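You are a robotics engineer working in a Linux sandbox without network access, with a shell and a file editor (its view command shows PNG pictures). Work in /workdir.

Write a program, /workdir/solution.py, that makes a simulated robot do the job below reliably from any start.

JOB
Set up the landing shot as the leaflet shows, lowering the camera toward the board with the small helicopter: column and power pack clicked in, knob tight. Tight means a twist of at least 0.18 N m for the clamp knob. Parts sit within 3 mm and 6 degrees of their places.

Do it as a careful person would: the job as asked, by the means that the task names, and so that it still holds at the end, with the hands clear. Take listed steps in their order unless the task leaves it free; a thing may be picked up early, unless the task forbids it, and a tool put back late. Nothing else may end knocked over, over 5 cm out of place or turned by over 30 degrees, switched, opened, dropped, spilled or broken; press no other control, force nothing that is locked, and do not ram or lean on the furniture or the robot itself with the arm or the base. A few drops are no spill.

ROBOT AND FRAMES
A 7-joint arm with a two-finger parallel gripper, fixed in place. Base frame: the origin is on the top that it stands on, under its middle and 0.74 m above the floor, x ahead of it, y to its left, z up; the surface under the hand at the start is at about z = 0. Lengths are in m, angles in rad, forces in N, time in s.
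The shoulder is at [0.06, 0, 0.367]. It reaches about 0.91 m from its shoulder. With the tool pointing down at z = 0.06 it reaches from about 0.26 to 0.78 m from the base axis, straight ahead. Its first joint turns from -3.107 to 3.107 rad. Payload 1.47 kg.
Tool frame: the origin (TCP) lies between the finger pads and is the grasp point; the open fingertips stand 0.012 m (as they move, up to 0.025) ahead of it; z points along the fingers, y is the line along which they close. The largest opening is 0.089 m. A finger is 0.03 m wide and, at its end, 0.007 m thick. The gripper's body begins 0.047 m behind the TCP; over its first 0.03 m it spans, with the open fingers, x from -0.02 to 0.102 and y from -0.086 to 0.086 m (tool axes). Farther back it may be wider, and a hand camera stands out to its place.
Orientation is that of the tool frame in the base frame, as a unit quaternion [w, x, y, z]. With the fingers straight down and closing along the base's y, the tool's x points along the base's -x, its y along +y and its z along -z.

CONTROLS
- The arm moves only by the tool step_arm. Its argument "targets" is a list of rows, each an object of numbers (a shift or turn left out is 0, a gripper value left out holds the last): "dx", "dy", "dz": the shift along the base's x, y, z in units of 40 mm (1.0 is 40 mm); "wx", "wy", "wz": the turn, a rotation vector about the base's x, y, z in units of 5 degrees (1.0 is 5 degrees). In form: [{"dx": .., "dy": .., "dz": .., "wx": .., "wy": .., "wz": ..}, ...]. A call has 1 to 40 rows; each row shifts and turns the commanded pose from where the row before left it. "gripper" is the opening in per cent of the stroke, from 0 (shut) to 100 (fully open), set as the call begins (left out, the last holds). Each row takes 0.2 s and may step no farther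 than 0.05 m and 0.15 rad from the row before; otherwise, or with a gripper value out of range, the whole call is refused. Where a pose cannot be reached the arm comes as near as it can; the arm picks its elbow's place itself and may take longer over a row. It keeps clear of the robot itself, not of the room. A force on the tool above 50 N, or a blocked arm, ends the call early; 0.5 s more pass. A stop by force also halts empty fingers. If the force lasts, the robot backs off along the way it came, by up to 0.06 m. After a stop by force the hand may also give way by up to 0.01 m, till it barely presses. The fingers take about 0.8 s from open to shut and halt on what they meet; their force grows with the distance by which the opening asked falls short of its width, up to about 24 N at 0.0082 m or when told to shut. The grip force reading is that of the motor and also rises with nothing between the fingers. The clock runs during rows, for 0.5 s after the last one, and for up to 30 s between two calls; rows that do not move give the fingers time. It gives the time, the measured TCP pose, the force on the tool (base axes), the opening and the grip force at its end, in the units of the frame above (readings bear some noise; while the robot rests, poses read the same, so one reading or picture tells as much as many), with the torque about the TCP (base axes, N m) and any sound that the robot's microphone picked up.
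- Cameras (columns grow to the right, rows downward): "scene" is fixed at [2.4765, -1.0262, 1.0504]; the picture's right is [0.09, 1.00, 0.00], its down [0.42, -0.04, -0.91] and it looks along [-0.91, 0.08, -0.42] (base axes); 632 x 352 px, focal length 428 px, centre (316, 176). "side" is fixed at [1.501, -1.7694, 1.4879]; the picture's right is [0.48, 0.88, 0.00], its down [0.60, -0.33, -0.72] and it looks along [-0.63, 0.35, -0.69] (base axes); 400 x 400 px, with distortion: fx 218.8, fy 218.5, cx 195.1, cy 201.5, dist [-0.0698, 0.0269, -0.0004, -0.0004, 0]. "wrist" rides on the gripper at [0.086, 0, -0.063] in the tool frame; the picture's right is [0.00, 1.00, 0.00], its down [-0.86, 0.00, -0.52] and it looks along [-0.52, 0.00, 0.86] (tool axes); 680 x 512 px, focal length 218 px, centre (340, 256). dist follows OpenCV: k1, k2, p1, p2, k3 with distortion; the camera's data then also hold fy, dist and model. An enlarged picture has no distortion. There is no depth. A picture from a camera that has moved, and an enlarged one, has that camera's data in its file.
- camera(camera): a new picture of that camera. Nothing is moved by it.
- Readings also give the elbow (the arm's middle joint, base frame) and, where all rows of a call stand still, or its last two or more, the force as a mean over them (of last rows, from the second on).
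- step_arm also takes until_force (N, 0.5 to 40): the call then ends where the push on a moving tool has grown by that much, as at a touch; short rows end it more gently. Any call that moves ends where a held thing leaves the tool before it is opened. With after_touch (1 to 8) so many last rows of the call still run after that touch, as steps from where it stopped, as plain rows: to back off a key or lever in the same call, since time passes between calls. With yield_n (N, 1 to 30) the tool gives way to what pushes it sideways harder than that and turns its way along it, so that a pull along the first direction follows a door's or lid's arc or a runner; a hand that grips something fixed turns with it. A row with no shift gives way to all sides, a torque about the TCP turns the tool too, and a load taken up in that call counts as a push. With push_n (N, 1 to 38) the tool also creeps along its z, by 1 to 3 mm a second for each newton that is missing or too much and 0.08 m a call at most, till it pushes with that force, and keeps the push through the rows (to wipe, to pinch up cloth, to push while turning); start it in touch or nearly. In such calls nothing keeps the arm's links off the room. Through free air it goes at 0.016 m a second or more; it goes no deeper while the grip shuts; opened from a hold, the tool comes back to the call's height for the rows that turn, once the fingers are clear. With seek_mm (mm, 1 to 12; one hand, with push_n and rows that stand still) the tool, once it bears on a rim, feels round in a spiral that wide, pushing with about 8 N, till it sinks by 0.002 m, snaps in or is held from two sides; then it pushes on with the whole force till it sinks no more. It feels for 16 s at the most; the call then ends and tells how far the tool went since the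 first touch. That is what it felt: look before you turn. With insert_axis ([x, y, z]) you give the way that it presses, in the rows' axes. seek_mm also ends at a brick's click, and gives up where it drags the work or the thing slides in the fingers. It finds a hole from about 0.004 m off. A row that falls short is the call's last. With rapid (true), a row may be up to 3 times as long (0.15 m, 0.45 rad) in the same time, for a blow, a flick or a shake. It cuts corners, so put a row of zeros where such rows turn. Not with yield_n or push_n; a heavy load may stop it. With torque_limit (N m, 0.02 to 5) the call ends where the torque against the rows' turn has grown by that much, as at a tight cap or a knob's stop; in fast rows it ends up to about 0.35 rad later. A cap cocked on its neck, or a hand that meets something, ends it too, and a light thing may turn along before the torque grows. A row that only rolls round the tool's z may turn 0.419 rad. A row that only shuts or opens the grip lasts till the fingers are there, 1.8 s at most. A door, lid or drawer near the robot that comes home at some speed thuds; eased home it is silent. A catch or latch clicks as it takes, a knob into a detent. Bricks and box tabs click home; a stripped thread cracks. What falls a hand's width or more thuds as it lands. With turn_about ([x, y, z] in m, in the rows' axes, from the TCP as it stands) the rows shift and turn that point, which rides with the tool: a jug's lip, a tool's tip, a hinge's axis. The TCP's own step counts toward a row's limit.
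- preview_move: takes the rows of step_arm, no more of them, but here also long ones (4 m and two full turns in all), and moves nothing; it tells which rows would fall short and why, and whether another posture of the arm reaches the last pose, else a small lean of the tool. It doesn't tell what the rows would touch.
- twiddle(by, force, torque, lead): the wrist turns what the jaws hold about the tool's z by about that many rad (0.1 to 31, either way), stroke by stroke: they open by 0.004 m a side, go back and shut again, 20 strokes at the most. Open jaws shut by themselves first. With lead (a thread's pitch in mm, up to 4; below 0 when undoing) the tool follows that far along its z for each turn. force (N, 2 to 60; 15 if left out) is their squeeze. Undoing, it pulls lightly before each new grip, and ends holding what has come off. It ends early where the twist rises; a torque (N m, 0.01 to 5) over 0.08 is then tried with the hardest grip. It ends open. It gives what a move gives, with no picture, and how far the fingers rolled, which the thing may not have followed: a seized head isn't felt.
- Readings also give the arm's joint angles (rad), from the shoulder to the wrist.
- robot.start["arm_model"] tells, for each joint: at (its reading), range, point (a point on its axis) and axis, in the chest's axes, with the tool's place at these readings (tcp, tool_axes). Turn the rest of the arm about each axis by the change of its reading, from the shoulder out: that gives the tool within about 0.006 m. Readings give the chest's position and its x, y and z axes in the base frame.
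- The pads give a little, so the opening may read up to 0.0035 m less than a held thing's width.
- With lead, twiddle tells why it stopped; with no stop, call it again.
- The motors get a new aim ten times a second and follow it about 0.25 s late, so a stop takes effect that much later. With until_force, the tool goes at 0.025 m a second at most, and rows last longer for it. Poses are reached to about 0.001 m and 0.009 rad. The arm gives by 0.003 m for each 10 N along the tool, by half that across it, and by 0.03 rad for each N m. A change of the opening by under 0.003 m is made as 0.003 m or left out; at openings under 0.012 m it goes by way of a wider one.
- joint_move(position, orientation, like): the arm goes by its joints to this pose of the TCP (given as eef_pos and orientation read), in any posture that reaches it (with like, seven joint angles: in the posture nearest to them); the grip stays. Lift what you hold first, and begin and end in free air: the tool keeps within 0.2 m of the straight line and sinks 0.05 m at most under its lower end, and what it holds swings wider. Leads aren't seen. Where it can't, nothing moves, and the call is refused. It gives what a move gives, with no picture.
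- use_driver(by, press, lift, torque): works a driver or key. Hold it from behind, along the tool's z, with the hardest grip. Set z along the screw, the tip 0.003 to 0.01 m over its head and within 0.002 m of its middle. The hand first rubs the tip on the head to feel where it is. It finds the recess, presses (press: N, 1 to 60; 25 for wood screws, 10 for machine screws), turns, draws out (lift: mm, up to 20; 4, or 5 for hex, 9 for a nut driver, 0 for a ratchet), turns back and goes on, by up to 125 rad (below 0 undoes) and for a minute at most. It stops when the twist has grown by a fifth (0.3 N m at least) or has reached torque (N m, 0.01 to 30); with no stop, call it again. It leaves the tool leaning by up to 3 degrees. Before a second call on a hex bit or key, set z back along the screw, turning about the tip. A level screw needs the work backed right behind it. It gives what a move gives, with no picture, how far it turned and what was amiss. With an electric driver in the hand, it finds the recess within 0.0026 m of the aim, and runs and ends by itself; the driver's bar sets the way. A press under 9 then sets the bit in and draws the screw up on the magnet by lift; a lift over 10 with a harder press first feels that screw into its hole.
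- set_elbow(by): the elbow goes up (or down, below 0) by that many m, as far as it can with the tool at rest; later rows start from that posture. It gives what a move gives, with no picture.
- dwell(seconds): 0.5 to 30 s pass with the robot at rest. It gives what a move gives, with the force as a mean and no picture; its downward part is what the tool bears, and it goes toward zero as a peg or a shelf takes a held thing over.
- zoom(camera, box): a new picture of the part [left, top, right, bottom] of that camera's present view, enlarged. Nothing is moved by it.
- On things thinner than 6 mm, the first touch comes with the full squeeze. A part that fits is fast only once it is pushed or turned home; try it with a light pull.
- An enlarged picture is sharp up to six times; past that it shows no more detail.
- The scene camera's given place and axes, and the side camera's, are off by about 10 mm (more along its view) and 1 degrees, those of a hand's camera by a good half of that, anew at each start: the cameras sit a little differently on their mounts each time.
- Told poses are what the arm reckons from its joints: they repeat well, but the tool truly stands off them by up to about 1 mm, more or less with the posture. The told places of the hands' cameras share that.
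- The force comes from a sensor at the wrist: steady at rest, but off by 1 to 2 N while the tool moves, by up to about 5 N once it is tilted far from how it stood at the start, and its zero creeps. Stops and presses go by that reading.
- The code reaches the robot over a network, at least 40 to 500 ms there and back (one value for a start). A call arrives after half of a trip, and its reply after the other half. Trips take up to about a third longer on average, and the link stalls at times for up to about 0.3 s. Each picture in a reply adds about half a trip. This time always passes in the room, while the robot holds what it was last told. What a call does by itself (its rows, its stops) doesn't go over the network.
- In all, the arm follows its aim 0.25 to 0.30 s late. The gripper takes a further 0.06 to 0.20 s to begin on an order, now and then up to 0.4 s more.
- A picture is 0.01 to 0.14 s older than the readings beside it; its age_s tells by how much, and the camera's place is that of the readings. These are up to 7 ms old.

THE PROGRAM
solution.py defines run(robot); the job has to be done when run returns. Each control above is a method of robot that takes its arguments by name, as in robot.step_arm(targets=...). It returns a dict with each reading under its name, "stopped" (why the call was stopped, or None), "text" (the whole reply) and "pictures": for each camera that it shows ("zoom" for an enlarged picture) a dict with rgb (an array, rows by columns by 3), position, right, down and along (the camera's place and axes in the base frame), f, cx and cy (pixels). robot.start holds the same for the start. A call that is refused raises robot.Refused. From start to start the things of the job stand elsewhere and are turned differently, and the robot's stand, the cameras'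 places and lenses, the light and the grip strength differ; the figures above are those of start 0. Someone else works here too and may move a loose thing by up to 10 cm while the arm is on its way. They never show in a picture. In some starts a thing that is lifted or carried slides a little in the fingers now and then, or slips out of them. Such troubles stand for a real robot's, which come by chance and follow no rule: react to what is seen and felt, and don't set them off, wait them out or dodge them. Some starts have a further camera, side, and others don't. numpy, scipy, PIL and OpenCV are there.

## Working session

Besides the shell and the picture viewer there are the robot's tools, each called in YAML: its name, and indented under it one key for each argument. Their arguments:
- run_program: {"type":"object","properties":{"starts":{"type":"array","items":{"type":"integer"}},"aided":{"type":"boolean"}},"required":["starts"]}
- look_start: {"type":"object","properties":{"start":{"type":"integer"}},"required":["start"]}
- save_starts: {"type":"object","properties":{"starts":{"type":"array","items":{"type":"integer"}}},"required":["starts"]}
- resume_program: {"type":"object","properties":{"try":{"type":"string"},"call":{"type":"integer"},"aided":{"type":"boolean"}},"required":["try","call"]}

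Start 0 reads:
time_s: 0.0
eef_pos: [0.4306, -0.1701, 0.3256]
orientation: [0.0, 0.0, 1.0, 0.0]
contact_force: [0.0, 0.0, 0.0]
ft_torque: [0.0, 0.0, 0.0]
width: 0.0888
finger_force: 0.1
joint angles: [-0.963, -0.232, 0.501, 2.258, 0.124, 1.089, 2.609]
elbow: [0.0681, 0.033, 0.663]
chest position: [0.0001, 0.0001, 0.3669]
chest axes: [[1.0, -0.0004, 0.0], [0.0004, 1.0, 0.0], [0.0, 0.0, 1.0]]
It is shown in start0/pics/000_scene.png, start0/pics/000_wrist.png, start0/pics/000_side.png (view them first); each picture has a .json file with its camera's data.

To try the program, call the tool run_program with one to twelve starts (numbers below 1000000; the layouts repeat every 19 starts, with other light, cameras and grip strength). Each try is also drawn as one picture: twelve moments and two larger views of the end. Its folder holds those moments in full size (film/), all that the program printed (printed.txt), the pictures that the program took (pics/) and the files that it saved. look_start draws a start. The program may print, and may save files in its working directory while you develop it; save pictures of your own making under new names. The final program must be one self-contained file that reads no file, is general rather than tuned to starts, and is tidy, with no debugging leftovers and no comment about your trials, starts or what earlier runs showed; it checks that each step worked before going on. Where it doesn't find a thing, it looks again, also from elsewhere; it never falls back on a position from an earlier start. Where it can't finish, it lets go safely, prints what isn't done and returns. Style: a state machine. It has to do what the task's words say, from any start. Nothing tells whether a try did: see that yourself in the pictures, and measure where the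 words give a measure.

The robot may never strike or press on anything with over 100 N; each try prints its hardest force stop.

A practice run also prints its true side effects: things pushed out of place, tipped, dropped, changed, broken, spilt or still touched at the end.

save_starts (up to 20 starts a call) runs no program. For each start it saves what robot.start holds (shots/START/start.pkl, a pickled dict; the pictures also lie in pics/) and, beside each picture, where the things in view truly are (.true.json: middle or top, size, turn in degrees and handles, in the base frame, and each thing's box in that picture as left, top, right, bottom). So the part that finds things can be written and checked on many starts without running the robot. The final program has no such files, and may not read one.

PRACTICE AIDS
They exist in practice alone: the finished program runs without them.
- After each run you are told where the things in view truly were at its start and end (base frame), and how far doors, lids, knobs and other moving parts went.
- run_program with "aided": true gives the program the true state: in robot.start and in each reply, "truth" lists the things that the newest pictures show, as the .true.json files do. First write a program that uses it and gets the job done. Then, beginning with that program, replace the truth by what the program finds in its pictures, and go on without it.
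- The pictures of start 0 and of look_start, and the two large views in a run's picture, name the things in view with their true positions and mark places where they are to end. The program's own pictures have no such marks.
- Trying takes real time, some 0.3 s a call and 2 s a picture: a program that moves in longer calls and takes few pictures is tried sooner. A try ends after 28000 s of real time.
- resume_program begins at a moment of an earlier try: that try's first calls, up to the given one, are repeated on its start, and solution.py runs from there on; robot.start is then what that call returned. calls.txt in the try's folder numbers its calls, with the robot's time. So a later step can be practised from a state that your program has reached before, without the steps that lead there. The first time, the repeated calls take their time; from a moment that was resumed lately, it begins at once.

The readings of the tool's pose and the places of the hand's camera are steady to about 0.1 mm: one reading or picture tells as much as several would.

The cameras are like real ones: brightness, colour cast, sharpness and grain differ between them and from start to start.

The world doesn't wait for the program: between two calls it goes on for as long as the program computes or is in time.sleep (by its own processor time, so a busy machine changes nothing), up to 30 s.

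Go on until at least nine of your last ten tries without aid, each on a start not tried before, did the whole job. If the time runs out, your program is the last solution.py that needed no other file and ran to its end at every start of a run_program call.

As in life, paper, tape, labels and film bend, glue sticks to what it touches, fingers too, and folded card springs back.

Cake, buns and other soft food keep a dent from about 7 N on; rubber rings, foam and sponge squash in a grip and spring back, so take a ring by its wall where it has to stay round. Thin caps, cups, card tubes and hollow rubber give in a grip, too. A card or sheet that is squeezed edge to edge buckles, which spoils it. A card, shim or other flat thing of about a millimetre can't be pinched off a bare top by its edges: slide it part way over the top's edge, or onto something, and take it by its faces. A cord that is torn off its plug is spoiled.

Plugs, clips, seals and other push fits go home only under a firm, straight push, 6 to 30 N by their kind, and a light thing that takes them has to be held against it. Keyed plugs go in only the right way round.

```bash
cd /workdir; ls -laR . | head -50; cat start0/pics/*.json
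```

```text
.:
total 16
drwxr-xr-x  4 agent agent 4096 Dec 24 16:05 .
drwxr-xr-x 22 root  root  4096 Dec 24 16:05 ..
drwxr-xr-x  2 agent agent 4096 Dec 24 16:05 pics
drwxr-xr-x  3 agent agent 4096 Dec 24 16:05 start0

./pics:
total 8
drwxr-xr-x 2 agent agent 4096 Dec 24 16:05 .
drwxr-xr-x 4 agent agent 4096 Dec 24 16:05 ..

./start0:
total 12
drwxr-xr-x 3 agent agent 4096 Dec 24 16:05 .
drwxr-xr-x 4 agent agent 4096 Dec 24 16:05 ..
drwxr-xr-x 2 agent agent 4096 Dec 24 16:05 pics

./start0/pics:
total 1032
drwxr-xr-x 2 agent agent   4096 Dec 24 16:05 .
drwxr-xr-x 3 agent agent   4096 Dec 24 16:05 ..
-rw-r--r-- 1 agent agent    198 Jan  1  1970 000_scene.json
-rw-r--r-- 1 agent agent 330406 Jan  1  1970 000_scene.png
-rw-r--r-- 1 agent agent    274 Jan  1  1970 000_side.json
-rw-r--r-- 1 agent agent 222351 Jan  1  1970 000_side.png
-rw-r--r-- 1 agent agent    194 Jan  1  1970 000_wrist.json
-rw-r--r-- 1 agent agent 478687 Jan  1  1970 000_wrist.png
{"position": [2.4765, -1.0262, 1.0504], "right": [0.0866, 0.9962, 0.0], "down": [0.4153, -0.0361, -0.9089], "along": [-0.9055, 0.0788, -0.4169], "f": 428.3, "cx": 316.0, "cy": 176.0, "age_s": 0.052}{"position": [1.501, -1.7694, 1.4879], "right": [0.4835, 0.8754, 0.0], "down": [0.6038, -0.3335, -0.724], "along": [-0.6337, 0.35, -0.6898], "f": 218.8, "cx": 195.1, "cy": 201.5, "fy": 218.5, "dist": [-0.0698, 0.0269, -0.0004, -0.0004, 0], "model": "radial", "age_s": 0.053}{"position": [0.3439, -0.1691, 0.3886], "right": [-0.002, 1.0, 0.0011], "down": [0.8551, 0.0012, 0.5184], "along": [0.5184, 0.002, -0.8551], "f": 218.3, "cx": 340.0, "cy": 256.0, "age_s": 0.035}
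```

View /workdir/start0/pics/000_scene.png

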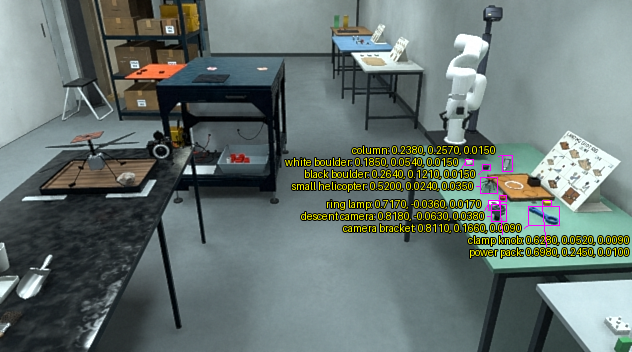

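View /workdir/start0/pics/000_wrist.png

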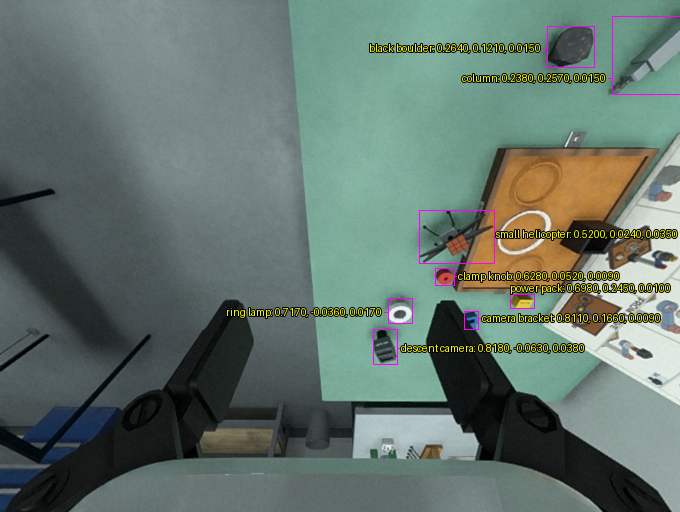

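View /workdir/start0/pics/000_side.png

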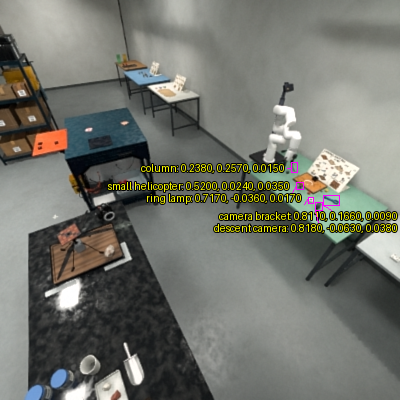

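save_starts:
  starts: [0,1,2,3,4,5,6,7,8,9,10,11,12,13,14,15,16,17,18]

```text
shots/0: start.pkl, pics/000_scene.true.json, pics/000_wrist.true.json, pics/000_side.true.json
shots/1: start.pkl, pics/000_scene.true.json, pics/000_wrist.true.json, pics/000_side.true.json
shots/2: start.pkl, pics/000_scene.true.json, pics/000_wrist.true.json, pics/000_side.true.json
shots/3: start.pkl, pics/000_scene.true.json, pics/000_wrist.true.json, pics/000_side.true.json
shots/4: start.pkl, pics/000_scene.true.json, pics/000_wrist.true.json, pics/000_side.true.json
shots/5: start.pkl, pics/000_scene.true.json, pics/000_wrist.true.json, pics/000_side.true.json
shots/6: start.pkl, pics/000_scene.true.json, pics/000_wrist.true.json, pics/000_side.true.json
shots/7: start.pkl, pics/000_scene.true.json, pics/000_wrist.true.json, pics/000_side.true.json
shots/8: start.pkl, pics/000_scene.true.json, pics/000_wrist.true.json, pics/000_side.true.json
shots/9: start.pkl, pics/000_scene.true.json, pics/000_wrist.true.json, pics/000_side.true.json
shots/10: start.pkl, pics/000_scene.true.json, pics/000_wrist.true.json, pics/000_side.true.json
shots/11: start.pkl, pics/000_scene.true.json, pics/000_wrist.true.json, pics/000_side.true.json
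shots/12: start.pkl, pics/000_scene.true.json, pics/000_wrist.true.json, pics/000_side.true.json
shots/13: start.pkl, pics/000_scene.true.json, pics/000_wrist.true.json, pics/000_side.true.json
shots/14: start.pkl, pics/000_scene.true.json, pics/000_wrist.true.json, pics/000_side.true.json
shots/15: start.pkl, pics/000_scene.true.json, pics/000_wrist.true.json, pics/000_side.true.json
shots/16: start.pkl, pics/000_scene.true.json, pics/000_wrist.true.json, pics/000_side.true.json
shots/17: start.pkl, pics/000_scene.true.json, pics/000_wrist.true.json, pics/000_side.true.json
shots/18: start.pkl, pics/000_scene.true.json, pics/000_wrist.true.json, pics/000_side.true.json
```

```bash
cd /workdir; python3 -c "import sys,numpy,scipy,cv2,PIL;print(sys.version,numpy.__version__,scipy.__version__,cv2.__version__)"; nproc; free -g; pip list 2>/dev/null
```

```text
3.13.15 (main, Aug  5 2026, 12:25:43) [GCC 15.3.0] 2.3.5 1.16.1 4.12.0
2
               total        used        free      shared  buff/cache   available
Mem:               3           0           3           0           0           3
Swap:              0           0           0
```

```bash
cd /workdir; ls shots/0 shots/0/pics; cat shots/0/pics/000_scene.true.json; echo; cat shots/0/pics/000_wrist.true.json; python3 -c "
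import pickle
d=pickle.load(open('shots/0/start.pkl','rb'))
for k,v in d.items():
    if k=='pictures':
        for c,p in v.items(): print(c,{a:(b if a!='rgb' else b.shape) for a,b in p.items()})
    else: print(k,':',v)
"
```

```text
shots/0:
pics
start.pkl

shots/0/pics:
000_scene.json
000_scene.png
000_scene.true.json
000_side.json
000_side.png
000_side.true.json
000_wrist.json
000_wrist.png
000_wrist.true.json
{"time_s": 0.0, "things": [{"name": "black boulder", "centre": [0.264, 0.121, 0.015], "size": [0.042, 0.035, 0.03], "yaw": 32.0, "tilt": 0, "foot_top_z": [0.0, 0.03], "box": [482, 164, 490, 170]}, {"name": "white boulder", "centre": [0.185, 0.054, 0.015], "size": [0.042, 0.034, 0.03], "yaw": 82.0, "tilt": 0, "foot_top_z": [0.0, 0.03], "box": [465, 159, 473, 165]}, {"name": "small helicopter", "centre": [0.52, 0.024, 0.035], "size": [0.124, 0.055, 0.069], "yaw": 128.0, "tilt": 0, "foot_top_z": [0.0, 0.069], "box": [480, 177, 497, 193]}, {"name": "camera bracket", "centre": [0.811, 0.166, 0.009], "size": [0.054, 0.146, 0.018], "yaw": 110.0, "tilt": 0, "foot_top_z": [0.0, 0.018], "box": [528, 206, 559, 225]}, {"name": "ring lamp", "centre": [0.717, -0.036, 0.017], "size": [0.052, 0.052, 0.034], "yaw": -70.0, "tilt": 0, "foot_top_z": [0.0, 0.034], "box": [488, 200, 500, 210]}, {"name": "descent camera", "centre": [0.818, -0.063, 0.038], "size": [0.044, 0.044, 0.075], "yaw": 114.0, "tilt": 0, "foot_top_z": [0.0, 0.075], "box": [491, 204, 506, 221]}, {"name": "column", "centre": [0.238, 0.257, 0.015], "size": [0.036, 0.036, 0.172], "yaw": -33.0, "tilt": 94, "foot_top_z": [-0.009, 0.039], "box": [502, 155, 512, 171]}, {"name": "clamp knob", "centre": [0.628, 0.052, 0.009], "size": [0.032, 0.032, 0.018], "yaw": -167.0, "tilt": 0, "foot_top_z": [0.0, 0.018], "box": [499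, 195, 506, 201]}, {"name": "power pack", "centre": [0.698, 0.245, 0.01], "size": [0.03, 0.02, 0.026], "yaw": -92.0, "tilt": 90, "foot_top_z": [0.0, 0.02], "box": [542, 200, 551, 206]}]}
{"time_s": 0.0, "things": [{"name": "black boulder", "centre": [0.264, 0.121, 0.015], "size": [0.042, 0.035, 0.03], "yaw": 32.0, "tilt": 0, "foot_top_z": [0.0, 0.03], "box": [547, 26, 594, 67]}, {"name": "white boulder", "centre": [0.185, 0.054, 0.015], "size": [0.042, 0.034, 0.03], "yaw": 82.0, "tilt": 0, "foot_top_z": [0.0, 0.03]}, {"name": "small helicopter", "centre": [0.52, 0.024, 0.035], "size": [0.124, 0.055, 0.069], "yaw": 128.0, "tilt": 0, "foot_top_z": [0.0, 0.069], "box": [419, 210, 494, 263]}, {"name": "camera bracket", "centre": [0.811, 0.166, 0.009], "size": [0.054, 0.146, 0.018], "yaw": 110.0, "tilt": 0, "foot_top_z": [0.0, 0.018], "box": [464, 311, 478, 329]}, {"name": "ring lamp", "centre": [0.717, -0.036, 0.017], "size": [0.052, 0.052, 0.034], "yaw": -70.0, "tilt": 0, "foot_top_z": [0.0, 0.034], "box": [388, 298, 412, 323]}, {"name": "descent camera", "centre": [0.818, -0.063, 0.038], "size": [0.044, 0.044, 0.075], "yaw": 114.0, "tilt": 0, "foot_top_z": [0.0, 0.075], "box": [373, 329, 397, 364]}, {"name": "column", "centre": [0.238, 0.257, 0.015], "size": [0.036, 0.036, 0.172], "yaw": -33.0, "tilt": 94, "foot_top_z": [-0.009, 0.039], "box": [612, 16, 680, 94]}, {"name": "clamp knob", "centre": [0.628, 0.052, 0.009], "size": [0.032, 0.032, 0.018], "yaw": -167.0, "tilt": 0, "foot_top_z": [0.0, 0.018], "box": [435, 268, 454, 285]}, {"name": "power pack", "centre": [0.698, 0.245, 0.01], "size": [0.03, 0.02, 0.026], "yaw": -92.0, "tilt": 90, "foot_top_z": [0.0, 0.02], "box": [510, 294, 534, 308]}]}stopped : None
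text : time_s: 0.0
eef_pos: [0.4306, -0.1701, 0.3256]
orientation: [0.0, 0.0, 1.0, 0.0]
contact_force: [0.0, 0.0, 0.0]
ft_torque: [0.0, 0.0, 0.0]
width: 0.0888
finger_force: 0.1
joint angles: [-0.963, -0.232, 0.501, 2.258, 0.124, 1.089, 2.609]
elbow: [0.0681, 0.033, 0.663]
chest position: [0.0001, 0.0001, 0.3669]
chest axes: [[1.0, -0.0004, 0.0], [0.0004, 1.0, 0.0], [0.0, 0.0, 1.0]]
time_s : 0.0
eef_pos : [0.4306, -0.1701, 0.3256]
orientation : [0.0, 0.0, 1.0, 0.0]
contact_force : [0.0, 0.0, 0.0]
ft_torque : [0.0, 0.0, 0.0]
width : 0.0888
finger_force : 0.1
joint angles : [-0.963, -0.232, 0.501, 2.258, 0.124, 1.089, 2.609]
elbow : [0.0681, 0.033, 0.663]
chest position : [0.0001, 0.0001, 0.3669]
chest axes : [[1.0, -0.0004, 0.0], [0.0004, 1.0, 0.0], [0.0, 0.0, 1.0]]
scene {'position': array([ 2.4765, -1.0262,  1.0504]), 'right': array([0.0866, 0.9962, 0.    ]), 'down': array([ 0.4153, -0.0361, -0.9089]), 'along': array([-0.9055,  0.0788, -0.4169]), 'f': 428.3, 'cx': 316.0, 'cy': 176.0, 'age_s': 0.052, 'rgb': (352, 632, 3)}
wrist {'position': array([ 0.3439, -0.1691,  0.3886]), 'right': array([-0.002 ,  1.    ,  0.0011]), 'down': array([0.8551, 0.0012, 0.5184]), 'along': array([ 0.5184,  0.002 , -0.8551]), 'f': 218.3, 'cx': 340.0, 'cy': 256.0, 'age_s': 0.035, 'rgb': (512, 680, 3)}
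side {'position': array([ 1.501 , -1.7694,  1.4879]), 'right': array([0.4835, 0.8754, 0.    ]), 'down': array([ 0.6038, -0.3335, -0.724 ]), 'along': array([-0.6337,  0.35  , -0.6898]), 'f': 218.8, 'cx': 195.1, 'cy': 201.5, 'fy': 218.5, 'dist': array([-0.0698,  0.0269, -0.0004, -0.0004,  0.    ]), 'model': 'radial', 'age_s': 0.053, 'rgb': (400, 400, 3)}
arm_model : {'at': [-0.9636, -0.23178, 0.50039, 2.25898, 0.12409, 1.08909, 2.60874], 'range': [[-3.05433, 3.05433], [-2.02458, 2.05949], [-3.05433, 3.05433], [-0.05236, 3.15905], [-3.05433, 3.05433], [-1.65806, 3.10669], [-3.05433, 3.05433]], 'point': [[0.06, 0.0, 0.0], [0.06, 0.0, 0.0], [0.0216, 0.0553, 0.2852], [0.0679, 0.0328, 0.2958], [0.365, -0.1311, 0.2055], [0.365, -0.1311, 0.2055], [0.4305, -0.1698, 0.1086]], 'axis': [[0.0, 0.0, 1.0], [0.8213, 0.5705, 0.0], [-0.1311, 0.1887, 0.9733], [0.4543, 0.884, -0.1102], [0.7638, -0.4502, -0.4625], [0.5075, 0.8616, -0.0004], [0.0005, -0.0008, -1.0]], 'slides': [False, False, False, False, False, False, False], 'tcp': [0.4306, -0.1699, -0.0412], 'tool_axes': [[-1.0, -0.0005, -0.0005], [-0.0005, 1.0, -0.0008], [0.0005, -0.0008, -1.0]]}
```

```bash
cd /workdir; python3 -c "
import pickle,json,glob
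for s in range(19):
    d=pickle.load(open(f'shots/{s}/start.pkl','rb'))
    print('---',s,d['eef_pos'],d['orientation'],d['joint angles'],list(d['pictures']), 'f',d['pictures']['wrist']['f'],d['pictures']['wrist']['rgb'].shape,d['pictures']['wrist'].get('dist'), d['pictures']['scene']['position'],d['pictures']['scene']['f'],d['pictures']['scene']['rgb'].shape)
    T={}
    for f in glob.glob(f'shots/{s}/pics/*.true.json'):
        for t in json.load(open(f))['things']: T[t['name']]=t
    for n in sorted(T):
        t=T[n]; print('   ',n,t['centre'],t['size'],t['yaw'],t['tilt'],t['foot_top_z'],{k:v for k,v in t.items() if k not in ('name','centre','size','yaw','tilt','foot_top_z','box')})
"
```

```text
--- 0 [0.4306, -0.1701, 0.3256] [0.0, 0.0, 1.0, 0.0] [-0.963, -0.232, 0.501, 2.258, 0.124, 1.089, 2.609] ['scene', 'wrist', 'side'] f 218.3 (512, 680, 3) None [ 2.4765 -1.0262  1.0504] 428.3 (352, 632, 3)
    black boulder [0.264, 0.121, 0.015] [0.042, 0.035, 0.03] 32.0 0 [0.0, 0.03] {}
    camera bracket [0.811, 0.166, 0.009] [0.054, 0.146, 0.018] 110.0 0 [0.0, 0.018] {}
    clamp knob [0.628, 0.052, 0.009] [0.032, 0.032, 0.018] -167.0 0 [0.0, 0.018] {}
    column [0.238, 0.257, 0.015] [0.036, 0.036, 0.172] -33.0 94 [-0.009, 0.039] {}
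    descent camera [0.818, -0.063, 0.038] [0.044, 0.044, 0.075] 114.0 0 [0.0, 0.075] {}
    power pack [0.698, 0.245, 0.01] [0.03, 0.02, 0.026] -92.0 90 [0.0, 0.02] {}
    ring lamp [0.717, -0.036, 0.017] [0.052, 0.052, 0.034] -70.0 0 [0.0, 0.034] {}
    small helicopter [0.52, 0.024, 0.035] [0.124, 0.055, 0.069] 128.0 0 [0.0, 0.069] {}
    white boulder [0.185, 0.054, 0.015] [0.042, 0.034, 0.03] 82.0 0 [0.0, 0.03] {}
--- 1 [0.4636, 0.2656, 0.2833] [0.0, -0.001, 1.0, 0.0] [0.218, 0.096, 0.374, 2.065, -0.042, 0.988, -2.531] ['scene', 'wrist', 'side'] f 218.3 (512, 680, 3) None [-0.4587  2.1936  0.6504] 291.1 (352, 632, 3)
    black boulder [0.238, 0.651, 0.015] [0.042, 0.035, 0.03] -82.0 0 [0.0, 0.03] {}
    camera bracket [0.365, 0.145, 0.009] [0.054, 0.146, 0.018] -6.0 0 [0.0, 0.018] {}
    camera rig leaflet [0.542, 0.511, 0.133] [0.42, 0.193, 0.265] -97.0 0 [0.0, 0.265] {}
    column [0.098, 0.536, 0.015] [0.036, 0.036, 0.172] 54.0 94 [-0.009, 0.039] {}
    descent camera [0.089, 0.302, 0.038] [0.044, 0.044, 0.075] -51.0 0 [0.0, 0.075] {}
    power pack [0.477, 0.21, 0.01] [0.03, 0.02, 0.026] -63.0 90 [0.0, 0.02] {}
    ring lamp [0.271, 0.205, 0.017] [0.052, 0.052, 0.034] -102.0 0 [0.0, 0.034] {}
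    small helicopter [0.314, 0.625, 0.035] [0.124, 0.055, 0.069] 100.0 0 [0.0, 0.069] {}
    white boulder [0.068, 0.678, 0.015] [0.042, 0.034, 0.03] -50.0 0 [0.0, 0.03] {}
--- 2 [0.44, -0.0231, 0.3581] [0.001, 0.001, 1.0, 0.001] [1.339, -0.86, -1.045, 2.218, -0.719, 1.478, -2.566] ['scene', 'wrist', 'side'] f 218.3 (512, 680, 3) None [ 0.888  -1.4334  1.5234] 370.2 (352, 632, 3)
    black boulder [0.321, -0.074, 0.015] [0.042, 0.035, 0.03] -19.0 0 [0.0, 0.03] {}
    camera bracket [0.822, -0.262, 0.009] [0.054, 0.146, 0.018] -43.0 0 [0.0, 0.018] {}
    camera rig leaflet [0.665, -0.012, 0.133] [0.42, 0.193, 0.265] -46.0 0 [0.0, 0.265] {}
    clamp knob [0.665, -0.303, 0.009] [0.032, 0.032, 0.018] -109.0 0 [0.0, 0.018] {}
    column [0.264, -0.235, 0.015] [0.036, 0.036, 0.172] 73.0 94 [-0.009, 0.039] {}
    descent camera [0.365, -0.284, 0.038] [0.044, 0.044, 0.075] -63.0 0 [0.0, 0.075] {}
    power pack [0.617, -0.156, 0.01] [0.03, 0.02, 0.026] -45.0 90 [0.0, 0.02] {}
    ring lamp [0.536, -0.452, 0.017] [0.052, 0.052, 0.034] 4.0 0 [0.0, 0.034] {}
    small helicopter [0.398, -0.023, 0.035] [0.124, 0.055, 0.069] 130.0 0 [0.0, 0.069] {}
    white boulder [0.195, -0.058, 0.015] [0.042, 0.034, 0.03] 33.0 0 [0.0, 0.03] {}
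--- 3 [0.4611, -0.0397, 0.3002] [0.0, -0.001, 1.0, 0.0] [1.452, 1.049, -1.92, 2.239, 0.956, 1.496, 2.281] ['scene', 'wrist', 'side'] f 218.3 (512, 680, 3) None [ 2.1043 -0.659   0.5491] 342.7 (352, 632, 3)
    black boulder [0.26, 0.067, 0.015] [0.042, 0.035, 0.03] -11.0 0 [0.0, 0.03] {}
    camera bracket [0.676, -0.005, 0.009] [0.054, 0.146, 0.018] -169.0 0 [0.0, 0.018] {}
    clamp knob [0.374, -0.013, 0.009] [0.032, 0.032, 0.018] -158.0 0 [0.0, 0.018] {}
    column [0.111, 0.277, 0.015] [0.036, 0.036, 0.172] -157.0 94 [-0.009, 0.039] {}
    descent camera [0.595, 0.036, 0.038] [0.044, 0.044, 0.075] 84.0 0 [0.0, 0.075] {}
    power pack [0.341, 0.048, 0.01] [0.03, 0.02, 0.026] 12.0 90 [0.0, 0.02] {}
    ring lamp [0.696, 0.159, 0.017] [0.052, 0.052, 0.034] 142.0 0 [0.0, 0.034] {}
    small helicopter [0.249, 0.185, 0.035] [0.124, 0.055, 0.069] 97.0 0 [0.0, 0.069] {}
    white boulder [0.226, -0.011, 0.015] [0.042, 0.034, 0.03] 47.0 0 [0.0, 0.03] {}
--- 4 [0.468, 0.2572, 0.2636] [0.0, 0.0, 1.0, 0.0] [0.161, 0.122, 0.415, 2.096, -0.061, 0.934, -2.532] ['scene', 'wrist', 'side'] f 218.3 (512, 680, 3) None [ 2.791  -0.9864  1.1795] 483.6 (352, 632, 3)
    black boulder [0.25, 0.105, 0.015] [0.042, 0.035, 0.03] 46.0 0 [0.0, 0.03] {}
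    camera bracket [0.723, 0.335, 0.009] [0.054, 0.146, 0.018] 92.0 0 [0.0, 0.018] {}
    camera rig leaflet [0.47, 0.564, 0.133] [0.42, 0.193, 0.265] 0.0 0 [0.0, 0.265] {}
    clamp knob [0.65, 0.138, 0.009] [0.032, 0.032, 0.018] -96.0 0 [0.0, 0.018] {}
    column [0.198, 0.28, 0.015] [0.036, 0.036, 0.172] 10.0 94 [-0.009, 0.039] {}
    descent camera [0.659, 0.07, 0.038] [0.044, 0.044, 0.075] -177.0 0 [0.0, 0.075] {}
    power pack [0.731, 0.412, 0.01] [0.03, 0.02, 0.026] -174.0 90 [0.0, 0.02] {}
    ring lamp [0.722, 0.232, 0.017] [0.052, 0.052, 0.034] 58.0 0 [0.0, 0.034] {}
    small helicopter [0.287, 0.378, 0.035] [0.124, 0.055, 0.069] -77.0 0 [0.0, 0.069] {}
    white boulder [0.171, 0.1, 0.015] [0.042, 0.034, 0.03] 83.0 0 [0.0, 0.03] {}
--- 5 [0.4478, -0.1169, 0.306] [0.0, -0.001, 1.0, 0.0] [-1.836, -0.93, 1.225, 2.236, 0.869, 1.415, 2.15] ['scene', 'wrist', 'side'] f 218.3 (512, 680, 3) None [ 1.1296 -2.6158  0.5081] 404.0 (352, 632, 3)
    black boulder [0.199, -0.258, 0.015] [0.042, 0.035, 0.03] 13.0 0 [0.0, 0.03] {}
    camera bracket [0.808, -0.287, 0.009] [0.054, 0.146, 0.018] -3.0 0 [0.0, 0.018] {}
    camera rig leaflet [0.66, -0.004, 0.133] [0.42, 0.193, 0.265] -45.0 0 [0.0, 0.265] {}
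    clamp knob [0.543, -0.36, 0.009] [0.032, 0.032, 0.018] -23.0 0 [0.0, 0.018] {}
    column [0.373, 0.128, 0.015] [0.036, 0.036, 0.172] -164.0 94 [-0.009, 0.039] {}
    descent camera [0.551, -0.448, 0.038] [0.044, 0.044, 0.075] 154.0 0 [0.0, 0.075] {}
    power pack [0.35, -0.381, 0.01] [0.03, 0.02, 0.026] -82.0 90 [0.0, 0.02] {}
    ring lamp [0.763, -0.43, 0.017] [0.052, 0.052, 0.034] -48.0 0 [0.0, 0.034] {}
    small helicopter [0.289, -0.09, 0.035] [0.124, 0.055, 0.069] -47.0 0 [0.0, 0.069] {}
--- 6 [0.4555, 0.0781, 0.3313] [0.0, 0.0, 1.0, 0.0] [1.557, -0.658, -1.138, 2.224, -0.618, 1.29, -2.433] ['scene', 'wrist', 'side'] f 218.3 (512, 680, 3) None [ 2.1908 -0.4542  0.5599] 357.5 (352, 632, 3)
    black boulder [0.379, -0.031, 0.015] [0.042, 0.035, 0.03] 27.0 0 [0.0, 0.03] {}
    camera bracket [0.762, 0.076, 0.009] [0.054, 0.146, 0.018] -175.0 0 [0.0, 0.018] {}
    clamp knob [0.645, 0.001, 0.009] [0.032, 0.032, 0.018] -96.0 0 [0.0, 0.018] {}
    column [0.456, 0.062, 0.015] [0.036, 0.036, 0.172] 4.0 94 [-0.009, 0.039] {}
    descent camera [0.873, 0.205, 0.038] [0.044, 0.044, 0.075] -85.0 0 [0.0, 0.075] {}
    power pack [0.64, 0.307, 0.01] [0.03, 0.02, 0.026] -74.0 90 [0.0, 0.02] {}
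    ring lamp [0.755, 0.203, 0.017] [0.052, 0.052, 0.034] -157.0 0 [0.0, 0.034] {}
    small helicopter [0.19, 0.195, 0.035] [0.124, 0.055, 0.069] -26.0 0 [0.0, 0.069] {}
    white boulder [0.169, -0.007, 0.015] [0.042, 0.034, 0.03] 55.0 0 [0.0, 0.03] {}
--- 7 [0.3278, 0.3572, 0.3607] [0.0, 0.0, 1.0, 0.001] [0.819, -0.098, 0.105, 2.053, 0.012, 1.185, -2.224] ['scene', 'wrist', 'side'] f 218.3 (512, 680, 3) None [ 2.1111 -1.3253  0.7161] 351.8 (352, 632, 3)
    black boulder [0.254, 0.114, 0.015] [0.042, 0.035, 0.03] 44.0 0 [0.0, 0.03] {}
    camera bracket [0.7, 0.375, 0.009] [0.054, 0.146, 0.018] -103.0 0 [0.0, 0.018] {}
    camera rig leaflet [0.47, 0.564, 0.133] [0.42, 0.193, 0.265] 0.0 0 [0.0, 0.265] {}
    clamp knob [0.553, 0.147, 0.009] [0.032, 0.032, 0.018] 93.0 0 [0.0, 0.018] {}
    column [0.328, 0.422, 0.015] [0.036, 0.036, 0.172] 9.0 94 [-0.009, 0.039] {}
    descent camera [0.772, 0.276, 0.038] [0.044, 0.044, 0.075] 111.0 0 [0.0, 0.075] {}
    power pack [0.785, 0.043, 0.01] [0.03, 0.02, 0.026] -94.0 90 [0.0, 0.02] {}
    ring lamp [0.641, 0.173, 0.017] [0.052, 0.052, 0.034] -87.0 0 [0.0, 0.034] {}
    small helicopter [0.135, 0.408, 0.035] [0.124, 0.055, 0.069] 104.0 0 [0.0, 0.069] {}
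    white boulder [0.105, 0.245, 0.015] [0.042, 0.034, 0.03] 46.0 0 [0.0, 0.03] {}
--- 8 [0.4574, -0.0693, 0.2703] [-0.001, -0.001, 1.0, -0.001] [-1.726, -0.948, 1.302, 2.295, 0.93, 1.342, 2.248] ['scene', 'wrist', 'side'] f 218.3 (512, 680, 3) None [ 2.2527 -0.7406  0.681 ] 363.1 (352, 632, 3)
    black boulder [0.272, 0.155, 0.015] [0.042, 0.035, 0.03] -3.0 0 [0.0, 0.03] {}
    camera bracket [0.829, 0.256, 0.009] [0.054, 0.146, 0.018] 74.0 0 [0.0, 0.018] {}
    clamp knob [0.632, 0.038, 0.009] [0.032, 0.032, 0.018] -179.0 0 [0.0, 0.018] {}
    column [0.414, 0.075, 0.015] [0.036, 0.036, 0.172] -178.0 94 [-0.009, 0.039] {}
    descent camera [0.846, 0.08, 0.038] [0.044, 0.044, 0.075] 76.0 0 [0.0, 0.075] {}
    power pack [0.72, 0.213, 0.01] [0.03, 0.02, 0.026] 89.0 90 [0.0, 0.02] {}
    ring lamp [0.731, 0.091, 0.017] [0.052, 0.052, 0.034] 44.0 0 [0.0, 0.034] {}
    small helicopter [0.335, 0.331, 0.035] [0.124, 0.055, 0.069] -64.0 0 [0.0, 0.069] {}
    white boulder [0.263, 0.004, 0.015] [0.042, 0.034, 0.03] 47.0 0 [0.0, 0.03] {}
--- 9 [0.4466, 0.2929, 0.2897] [0.0, 0.0, 1.0, 0.0] [0.435, 0.091, 0.22, 2.047, -0.023, 1.007, -2.475] ['scene', 'wrist', 'side'] f 218.3 (512, 680, 3) None [0.155  3.0306 0.9046] 442.4 (352, 632, 3)
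    black boulder [0.59, 0.28, 0.015] [0.042, 0.035, 0.03] -108.0 0 [0.0, 0.03] {}
    camera bracket [0.464, -0.29, 0.009] [0.054, 0.146, 0.018] 62.0 0 [0.0, 0.018] {}
    column [0.414, 0.359, 0.015] [0.036, 0.036, 0.172] 141.0 94 [-0.009, 0.039] {}
    descent camera [0.309, 0.094, 0.038] [0.044, 0.044, 0.075] 105.0 0 [0.0, 0.075] {}
    power pack [0.261, 0.038, 0.01] [0.03, 0.02, 0.026] 66.0 90 [0.0, 0.02] {}
    ring lamp [0.31, -0.133, 0.017] [0.052, 0.052, 0.034] -25.0 0 [0.0, 0.034] {}
    small helicopter [0.731, 0.237, 0.035] [0.124, 0.055, 0.069] 136.0 0 [0.0, 0.069] {}
    white boulder [0.47, 0.399, 0.015] [0.042, 0.034, 0.03] -62.0 0 [0.0, 0.03] {}
--- 10 [0.4516, 0.1002, 0.2723] [0.0, 0.0, 1.0, 0.0] [1.58, -0.494, -1.236, 2.34, -0.543, 1.045, -2.463] ['scene', 'wrist', 'side'] f 218.3 (512, 680, 3) None [ 2.1822 -0.4455  0.7367] 359.2 (352, 632, 3)
    black boulder [0.239, 0.193, 0.015] [0.042, 0.035, 0.03] 4.0 0 [0.0, 0.03] {}
    camera bracket [0.713, 0.017, 0.009] [0.054, 0.146, 0.018] -14.0 0 [0.0, 0.018] {}
    camera rig leaflet [0.503, 0.464, 0.133] [0.42, 0.193, 0.265] 2.0 0 [0.0, 0.265] {}
    clamp knob [0.768, 0.155, 0.009] [0.032, 0.032, 0.018] -5.0 0 [0.0, 0.018] {}
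    column [0.308, 0.245, 0.015] [0.036, 0.036, 0.172] -94.0 94 [-0.009, 0.039] {}
    descent camera [0.894, -0.014, 0.038] [0.044, 0.044, 0.075] -120.0 0 [0.0, 0.075] {}
    power pack [0.493, -0.044, 0.01] [0.03, 0.02, 0.026] -18.0 90 [0.0, 0.02] {}
    ring lamp [0.786, 0.343, 0.017] [0.052, 0.052, 0.034] -138.0 0 [0.0, 0.034] {}
    small helicopter [0.163, 0.318, 0.035] [0.124, 0.055, 0.069] -178.0 0 [0.0, 0.069] {}
    white boulder [0.272, -0.018, 0.015] [0.042, 0.034, 0.03] 76.0 0 [0.0, 0.03] {}
--- 11 [0.2594, -0.2696, 0.3565] [0.0, 0.0, 1.0, 0.0] [-1.035, -0.48, 0.086, 2.409, 0.042, 1.213, 2.168] ['scene', 'wrist', 'side'] f 218.3 (512, 680, 3) None [-0.0429  1.6259  0.6221] 353.3 (352, 632, 3)
    black boulder [0.616, -0.357, 0.015] [0.042, 0.035, 0.03] 174.0 0 [0.0, 0.03] {}
    camera bracket [0.236, -0.164, 0.009] [0.054, 0.146, 0.018] -127.0 0 [0.0, 0.018] {}
    camera rig leaflet [0.259, -0.49, 0.133] [0.42, 0.193, 0.265] 135.0 0 [0.0, 0.265] {}
    clamp knob [0.196, -0.232, 0.009] [0.032, 0.032, 0.018] -145.0 0 [0.0, 0.018] {}
    column [0.621, -0.207, 0.015] [0.036, 0.036, 0.172] 101.0 94 [-0.009, 0.039] {}
    descent camera [0.306, -0.081, 0.038] [0.044, 0.044, 0.075] -45.0 0 [0.0, 0.075] {}
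    power pack [0.461, -0.124, 0.01] [0.03, 0.02, 0.026] 112.0 90 [0.0, 0.02] {}
    ring lamp [0.407, 0.01, 0.017] [0.052, 0.052, 0.034] 83.0 0 [0.0, 0.034] {}
    small helicopter [0.55, -0.454, 0.035] [0.124, 0.055, 0.069] 67.0 0 [0.0, 0.069] {}
    white boulder [0.733, -0.293, 0.015] [0.042, 0.034, 0.03] 169.0 0 [0.0, 0.03] {}
--- 12 [0.468, 0.0628, 0.3179] [0.0, 0.0, 1.0, 0.0] [1.573, -0.648, -1.21, 2.217, -0.635, 1.255, -2.473] ['scene', 'wrist', 'side'] f 218.3 (512, 680, 3) None [2.2379 0.8089 0.8464] 295.5 (352, 632, 3)
    black boulder [0.659, 0.075, 0.015] [0.042, 0.035, 0.03] -167.0 0 [0.0, 0.03] {}
    camera bracket [0.243, -0.22, 0.009] [0.054, 0.146, 0.018] -88.0 0 [0.0, 0.018] {}
    column [0.754, -0.289, 0.015] [0.036, 0.036, 0.172] 103.0 94 [-0.009, 0.039] {}
    descent camera [0.323, -0.114, 0.038] [0.044, 0.044, 0.075] -52.0 0 [0.0, 0.075] {}
    ring lamp [0.206, -0.085, 0.017] [0.052, 0.052, 0.034] -27.0 0 [0.0, 0.034] {}
    small helicopter [0.645, -0.022, 0.035] [0.124, 0.055, 0.069] -175.0 0 [0.0, 0.069] {}
    white boulder [0.779, -0.038, 0.015] [0.042, 0.034, 0.03] -122.0 0 [0.0, 0.03] {}
--- 13 [0.4586, 0.2091, 0.3597] [0.002, 0.002, 1.0, 0.0] [0.424, -0.087, 0.058, 2.042, 0.003, 1.183, -2.658] ['scene', 'wrist', 'side'] f 218.3 (512, 680, 3) None [ 2.9069 -1.2079  0.8149] 483.6 (352, 632, 3)
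    camera bracket [0.786, 0.172, 0.009] [0.054, 0.146, 0.018] 41.0 0 [0.0, 0.018] {}
    camera rig leaflet [0.289, 0.525, 0.133] [0.42, 0.193, 0.265] -3.0 0 [0.0, 0.265] {}
    clamp knob [0.49, 0.004, 0.009] [0.032, 0.032, 0.018] 95.0 0 [0.0, 0.018] {}
    column [0.107, 0.336, 0.015] [0.036, 0.036, 0.172] -17.0 94 [-0.009, 0.039] {}
    descent camera [0.6, 0.209, 0.038] [0.044, 0.044, 0.075] 49.0 0 [0.0, 0.075] {}
    power pack [0.621, 0.484, 0.01] [0.03, 0.02, 0.026] -113.0 90 [0.0, 0.02] {}
    ring lamp [0.481, 0.07, 0.017] [0.052, 0.052, 0.034] 107.0 0 [0.0, 0.034] {}
    small helicopter [0.323, 0.1, 0.035] [0.124, 0.055, 0.069] -91.0 0 [0.0, 0.069] {}
    white boulder [0.07, 0.237, 0.015] [0.042, 0.034, 0.03] 86.0 0 [0.0, 0.03] {}
--- 14 [0.2651, 0.2778, 0.285] [0.0, 0.001, 1.0, 0.0] [0.803, -0.375, 0.126, 2.538, 0.056, 0.979, -2.251] ['scene', 'wrist', 'side'] f 218.3 (512, 680, 3) None [ 1.9215 -2.3421  0.8448] 436.7 (352, 632, 3)
    black boulder [0.241, 0.182, 0.015] [0.042, 0.035, 0.03] 38.0 0 [0.0, 0.03] {}
    camera bracket [0.557, 0.086, 0.009] [0.054, 0.146, 0.018] 76.0 0 [0.0, 0.018] {}
    camera rig leaflet [0.542, 0.46, 0.133] [0.42, 0.193, 0.265] 0.0 0 [0.0, 0.265] {}
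    clamp knob [0.652, 0.202, 0.009] [0.032, 0.032, 0.018] -153.0 0 [0.0, 0.018] {}
    column [0.302, 0.004, 0.015] [0.036, 0.036, 0.172] -100.0 94 [-0.009, 0.039] {}
    descent camera [0.765, 0.071, 0.038] [0.044, 0.044, 0.075] -111.0 0 [0.0, 0.075] {}
    power pack [0.417, 0.072, 0.01] [0.03, 0.02, 0.026] 112.0 90 [0.0, 0.02] {}
    ring lamp [0.725, 0.279, 0.017] [0.052, 0.052, 0.034] -54.0 0 [0.0, 0.034] {}
    small helicopter [0.198, 0.31, 0.035] [0.124, 0.055, 0.069] -42.0 0 [0.0, 0.069] {}
    white boulder [0.169, 0.117, 0.015] [0.042, 0.034, 0.03] 81.0 0 [0.0, 0.03] {}
--- 15 [0.4165, 0.0598, 0.3638] [0.0, 0.0, 1.0, 0.0] [1.45, -0.831, -0.96, 2.269, -0.654, 1.463, -2.374] ['scene', 'wrist', 'side'] f 218.3 (512, 680, 3) None [ 2.0861 -0.3184  0.6625] 349.7 (352, 632, 3)
    black boulder [0.315, 0.054, 0.015] [0.042, 0.035, 0.03] 56.0 0 [0.0, 0.03] {}
    camera bracket [0.742, 0.355, 0.009] [0.054, 0.146, 0.018] 67.0 0 [0.0, 0.018] {}
    clamp knob [0.449, 0.135, 0.009] [0.032, 0.032, 0.018] 109.0 0 [0.0, 0.018] {}
    column [0.231, 0.389, 0.015] [0.036, 0.036, 0.172] -134.0 94 [-0.009, 0.039] {}
    descent camera [0.616, 0.191, 0.038] [0.044, 0.044, 0.075] -113.0 0 [0.0, 0.075] {}
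    power pack [0.778, 0.251, 0.01] [0.03, 0.02, 0.026] -119.0 90 [0.0, 0.02] {}
    ring lamp [0.65, 0.074, 0.017] [0.052, 0.052, 0.034] 88.0 0 [0.0, 0.034] {}
    small helicopter [0.248, 0.178, 0.035] [0.124, 0.055, 0.069] 132.0 0 [0.0, 0.069] {}
    white boulder [0.106, 0.259, 0.015] [0.042, 0.034, 0.03] 84.0 0 [0.0, 0.03] {}
--- 16 [0.4552, -0.0868, 0.3347] [0.001, -0.001, 1.0, -0.001] [-1.765, -0.939, 1.166, 2.182, 0.84, 1.491, 2.229] ['scene', 'wrist', 'side'] f 218.3 (512, 680, 3) None [0.7554 2.4588 0.5571] 277.0 (352, 632, 3)
    black boulder [0.602, 0.305, 0.015] [0.042, 0.035, 0.03] -141.0 0 [0.0, 0.03] {}
    camera bracket [0.38, -0.193, 0.009] [0.054, 0.146, 0.018] 93.0 0 [0.0, 0.018] {}
    camera rig leaflet [0.639, -0.014, 0.133] [0.42, 0.193, 0.265] -137.0 0 [0.0, 0.265] {}
    clamp knob [0.247, 0.199, 0.009] [0.032, 0.032, 0.018] 49.0 0 [0.0, 0.018] {}
    column [0.656, 0.247, 0.086] [0.036, 0.036, 0.172] -151.0 0 [0.0, 0.172] {}
    descent camera [0.393, 0.38, 0.038] [0.044, 0.044, 0.075] -38.0 0 [0.0, 0.075] {}
    ring lamp [0.214, -0.205, 0.017] [0.052, 0.052, 0.034] -113.0 0 [0.0, 0.034] {}
    small helicopter [0.756, 0.347, 0.035] [0.124, 0.055, 0.069] -97.0 0 [0.0, 0.069] {}
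    white boulder [0.601, 0.472, 0.015] [0.042, 0.034, 0.03] -70.0 0 [0.0, 0.03] {}
--- 17 [0.4617, -0.0361, 0.3041] [0.0, 0.0, 1.0, 0.0] [1.456, 1.058, -1.93, 2.232, 0.956, 1.511, 2.288] ['scene', 'wrist', 'side'] f 218.3 (512, 680, 3) None [ 2.2368 -0.8845  0.5732] 357.1 (352, 632, 3)
    black boulder [0.313, 0.035, 0.015] [0.042, 0.035, 0.03] 18.0 0 [0.0, 0.03] {}
    camera bracket [0.777, 0.224, 0.009] [0.054, 0.146, 0.018] -83.0 0 [0.0, 0.018] {}
    clamp knob [0.638, 0.065, 0.009] [0.032, 0.032, 0.018] 179.0 0 [0.0, 0.018] {}
    column [0.291, 0.312, 0.015] [0.036, 0.036, 0.172] 16.0 94 [-0.009, 0.039] {}
    descent camera [0.802, -0.028, 0.038] [0.044, 0.044, 0.075] 21.0 0 [0.0, 0.075] {}
    power pack [0.691, 0.144, 0.01] [0.03, 0.02, 0.026] 106.0 90 [0.0, 0.02] {}
    ring lamp [0.608, -0.018, 0.017] [0.052, 0.052, 0.034] 24.0 0 [0.0, 0.034] {}
    small helicopter [0.227, 0.214, 0.035] [0.124, 0.055, 0.069] 9.0 0 [0.0, 0.069] {}
    white boulder [0.179, 0.098, 0.015] [0.042, 0.034, 0.03] 96.0 0 [0.0, 0.03] {}
--- 18 [0.4062, 0.3465, 0.3301] [0.002, -0.004, 1.0, -0.001] [0.667, 0.066, 0.124, 1.955, -0.014, 1.121, -2.353] ['scene', 'wrist', 'side'] f 218.3 (512, 680, 3) None [ 2.6034 -0.8981  0.548 ] 428.1 (352, 632, 3)
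    black boulder [0.275, -0.013, 0.015] [0.042, 0.035, 0.03] 52.0 0 [0.0, 0.03] {}
    camera bracket [0.723, 0.305, 0.009] [0.054, 0.146, 0.018] 94.0 0 [0.0, 0.018] {}
    camera rig leaflet [0.432, 0.47, 0.133] [0.42, 0.193, 0.265] 0.0 0 [0.0, 0.265] {}
    clamp knob [0.438, 0.059, 0.009] [0.032, 0.032, 0.018] -94.0 0 [0.0, 0.018] {}
    column [0.147, 0.343, 0.015] [0.036, 0.036, 0.172] -88.0 94 [-0.009, 0.039] {}
    descent camera [0.817, 0.052, 0.038] [0.044, 0.044, 0.075] 170.0 0 [0.0, 0.075] {}
    power pack [0.361, 0.331, 0.01] [0.03, 0.02, 0.026] 169.0 90 [0.0, 0.02] {}
    ring lamp [0.483, -0.043, 0.017] [0.052, 0.052, 0.034] -15.0 0 [0.0, 0.034] {}
    small helicopter [0.199, 0.198, 0.035] [0.124, 0.055, 0.069] -166.0 0 [0.0, 0.069] {}
    white boulder [0.154, 0.009, 0.015] [0.042, 0.034, 0.03] 74.0 0 [0.0, 0.03] {}
```

```bash
cd /workdir; python3 -c "
from PIL import Image
import numpy as np
ims=[Image.open(f'shots/{s}/pics/000_wrist.png').convert('RGB').resize((453,341)) for s in range(19)]
for k in range(2):
    W=Image.new('RGB',(453*4,341*3))
    for i,im in enumerate(ims[k*12:k*12+12]): W.paste(im,(453*(i%4),341*(i//4)))
    W.save(f'pics/wr{k}.png')
"
```

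```text
(no output)
```

View /workdir/pics/wr0.png

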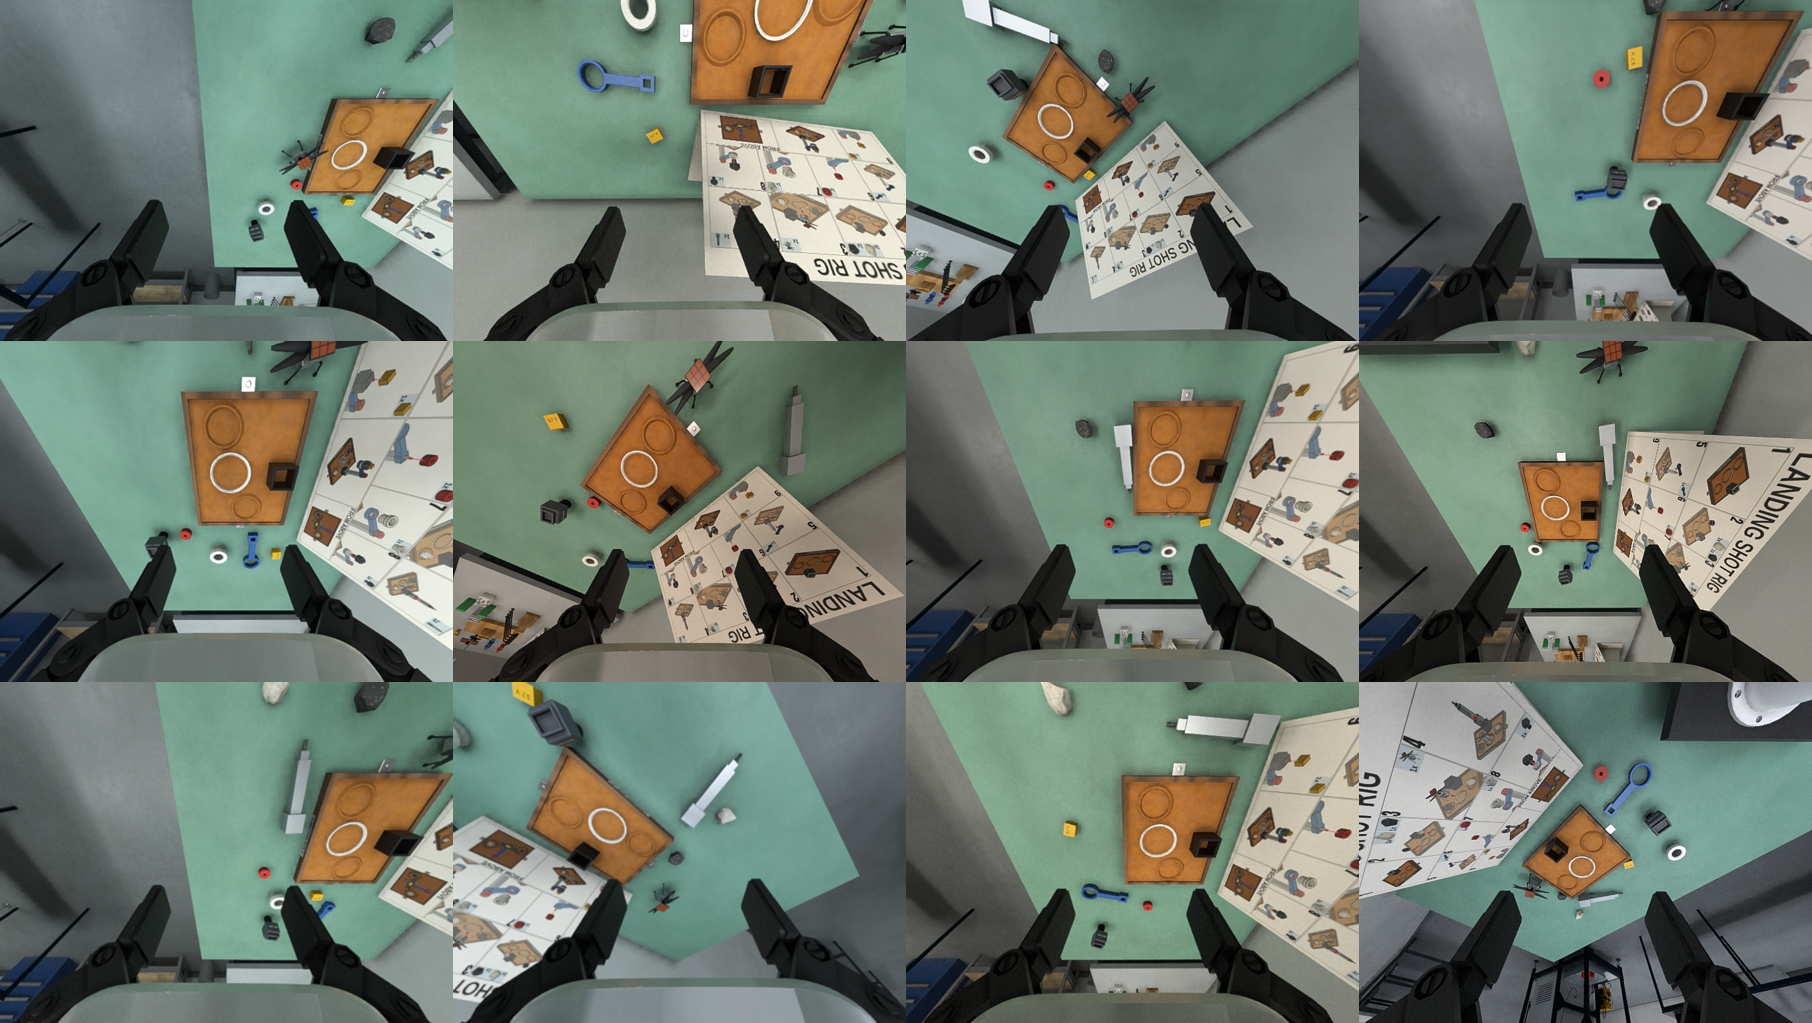

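```bash
mkdir -p /workdir/dev; cd /workdir; cat > dev/base.py <<'EOF'
import numpy as np, cv2, pickle, time
from scipy.spatial.transform import Rotation as Rot

def quat_R(q):
    return Rot.from_quat([q[1], q[2], q[3], q[0]]).as_matrix()
def R_quat(R):
    x, y, z, w = Rot.from_matrix(R).as_quat()
    return [w, x, y, z]
def Rz(a):
    c, s = np.cos(a), np.sin(a)
    return np.array([[c, -s, 0], [s, c, 0], [0, 0, 1.]])
DOWN = np.diag([-1., 1, -1])
class Arm:
    def __init__(s, robot):
        s.r = robot
        s.take(robot.start)
        s.n = 0
    def take(s, o):
        s.o = o
        s.p = np.array(o['eef_pos']); s.R = quat_R(o['orientation'])
        return o
    def go(s, p, R=None, step=0.04, **kw):
        R = s.R if R is None else R
        d = np.array(p) - s.p
        w = Rot.from_matrix(R @ s.R.T).as_rotvec()
        n = int(max(1, np.ceil(np.linalg.norm(d) / step), np.ceil(np.linalg.norm(w) / 0.14)))
        row = dict(zip(('dx', 'dy', 'dz', 'wx', 'wy', 'wz'), map(float, np.r_[d / n / 0.04, w / n / np.radians(5)])))
        while n > 0:
            k = min(n, 40); n -= k
            s.take(s.r.step_arm(targets=[row] * k, **kw))
        return s.o
    def save(s, name, pic):
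        pickle.dump(pic, open(name + '.pkl', 'wb'))
EOF
cat > dev/e1.py <<'EOF'
def run(robot):
    a = Arm(robot)
    R = np.array([[0,0,1.],[1,0,0],[0,1,0]]).T
    R = np.column_stack([[0,0,1.],[1,0,0],[0,1,0]])
    print(np.linalg.det(R))
    a.go([0.47,0.2,0.33])
    print(a.o['text']); print(a.o.keys(), list(a.o['pictures']))
    o = robot.joint_move(position=[0.47,0.27,0.25], orientation=R_quat(R)); a.take(o)
    print(o['text'])
    o = robot.camera(camera='wrist'); print(o['text'], o.keys())
    o = robot.zoom(camera='wrist', box=[170,100,510,356]); print(o['text'], o.keys()); print({k:(v if k!='rgb' else v.shape) for k,v in o['pictures']['zoom'].items()})
EOF
cat dev/base.py dev/e1.py > solution.py
```

```text
(no output)
```

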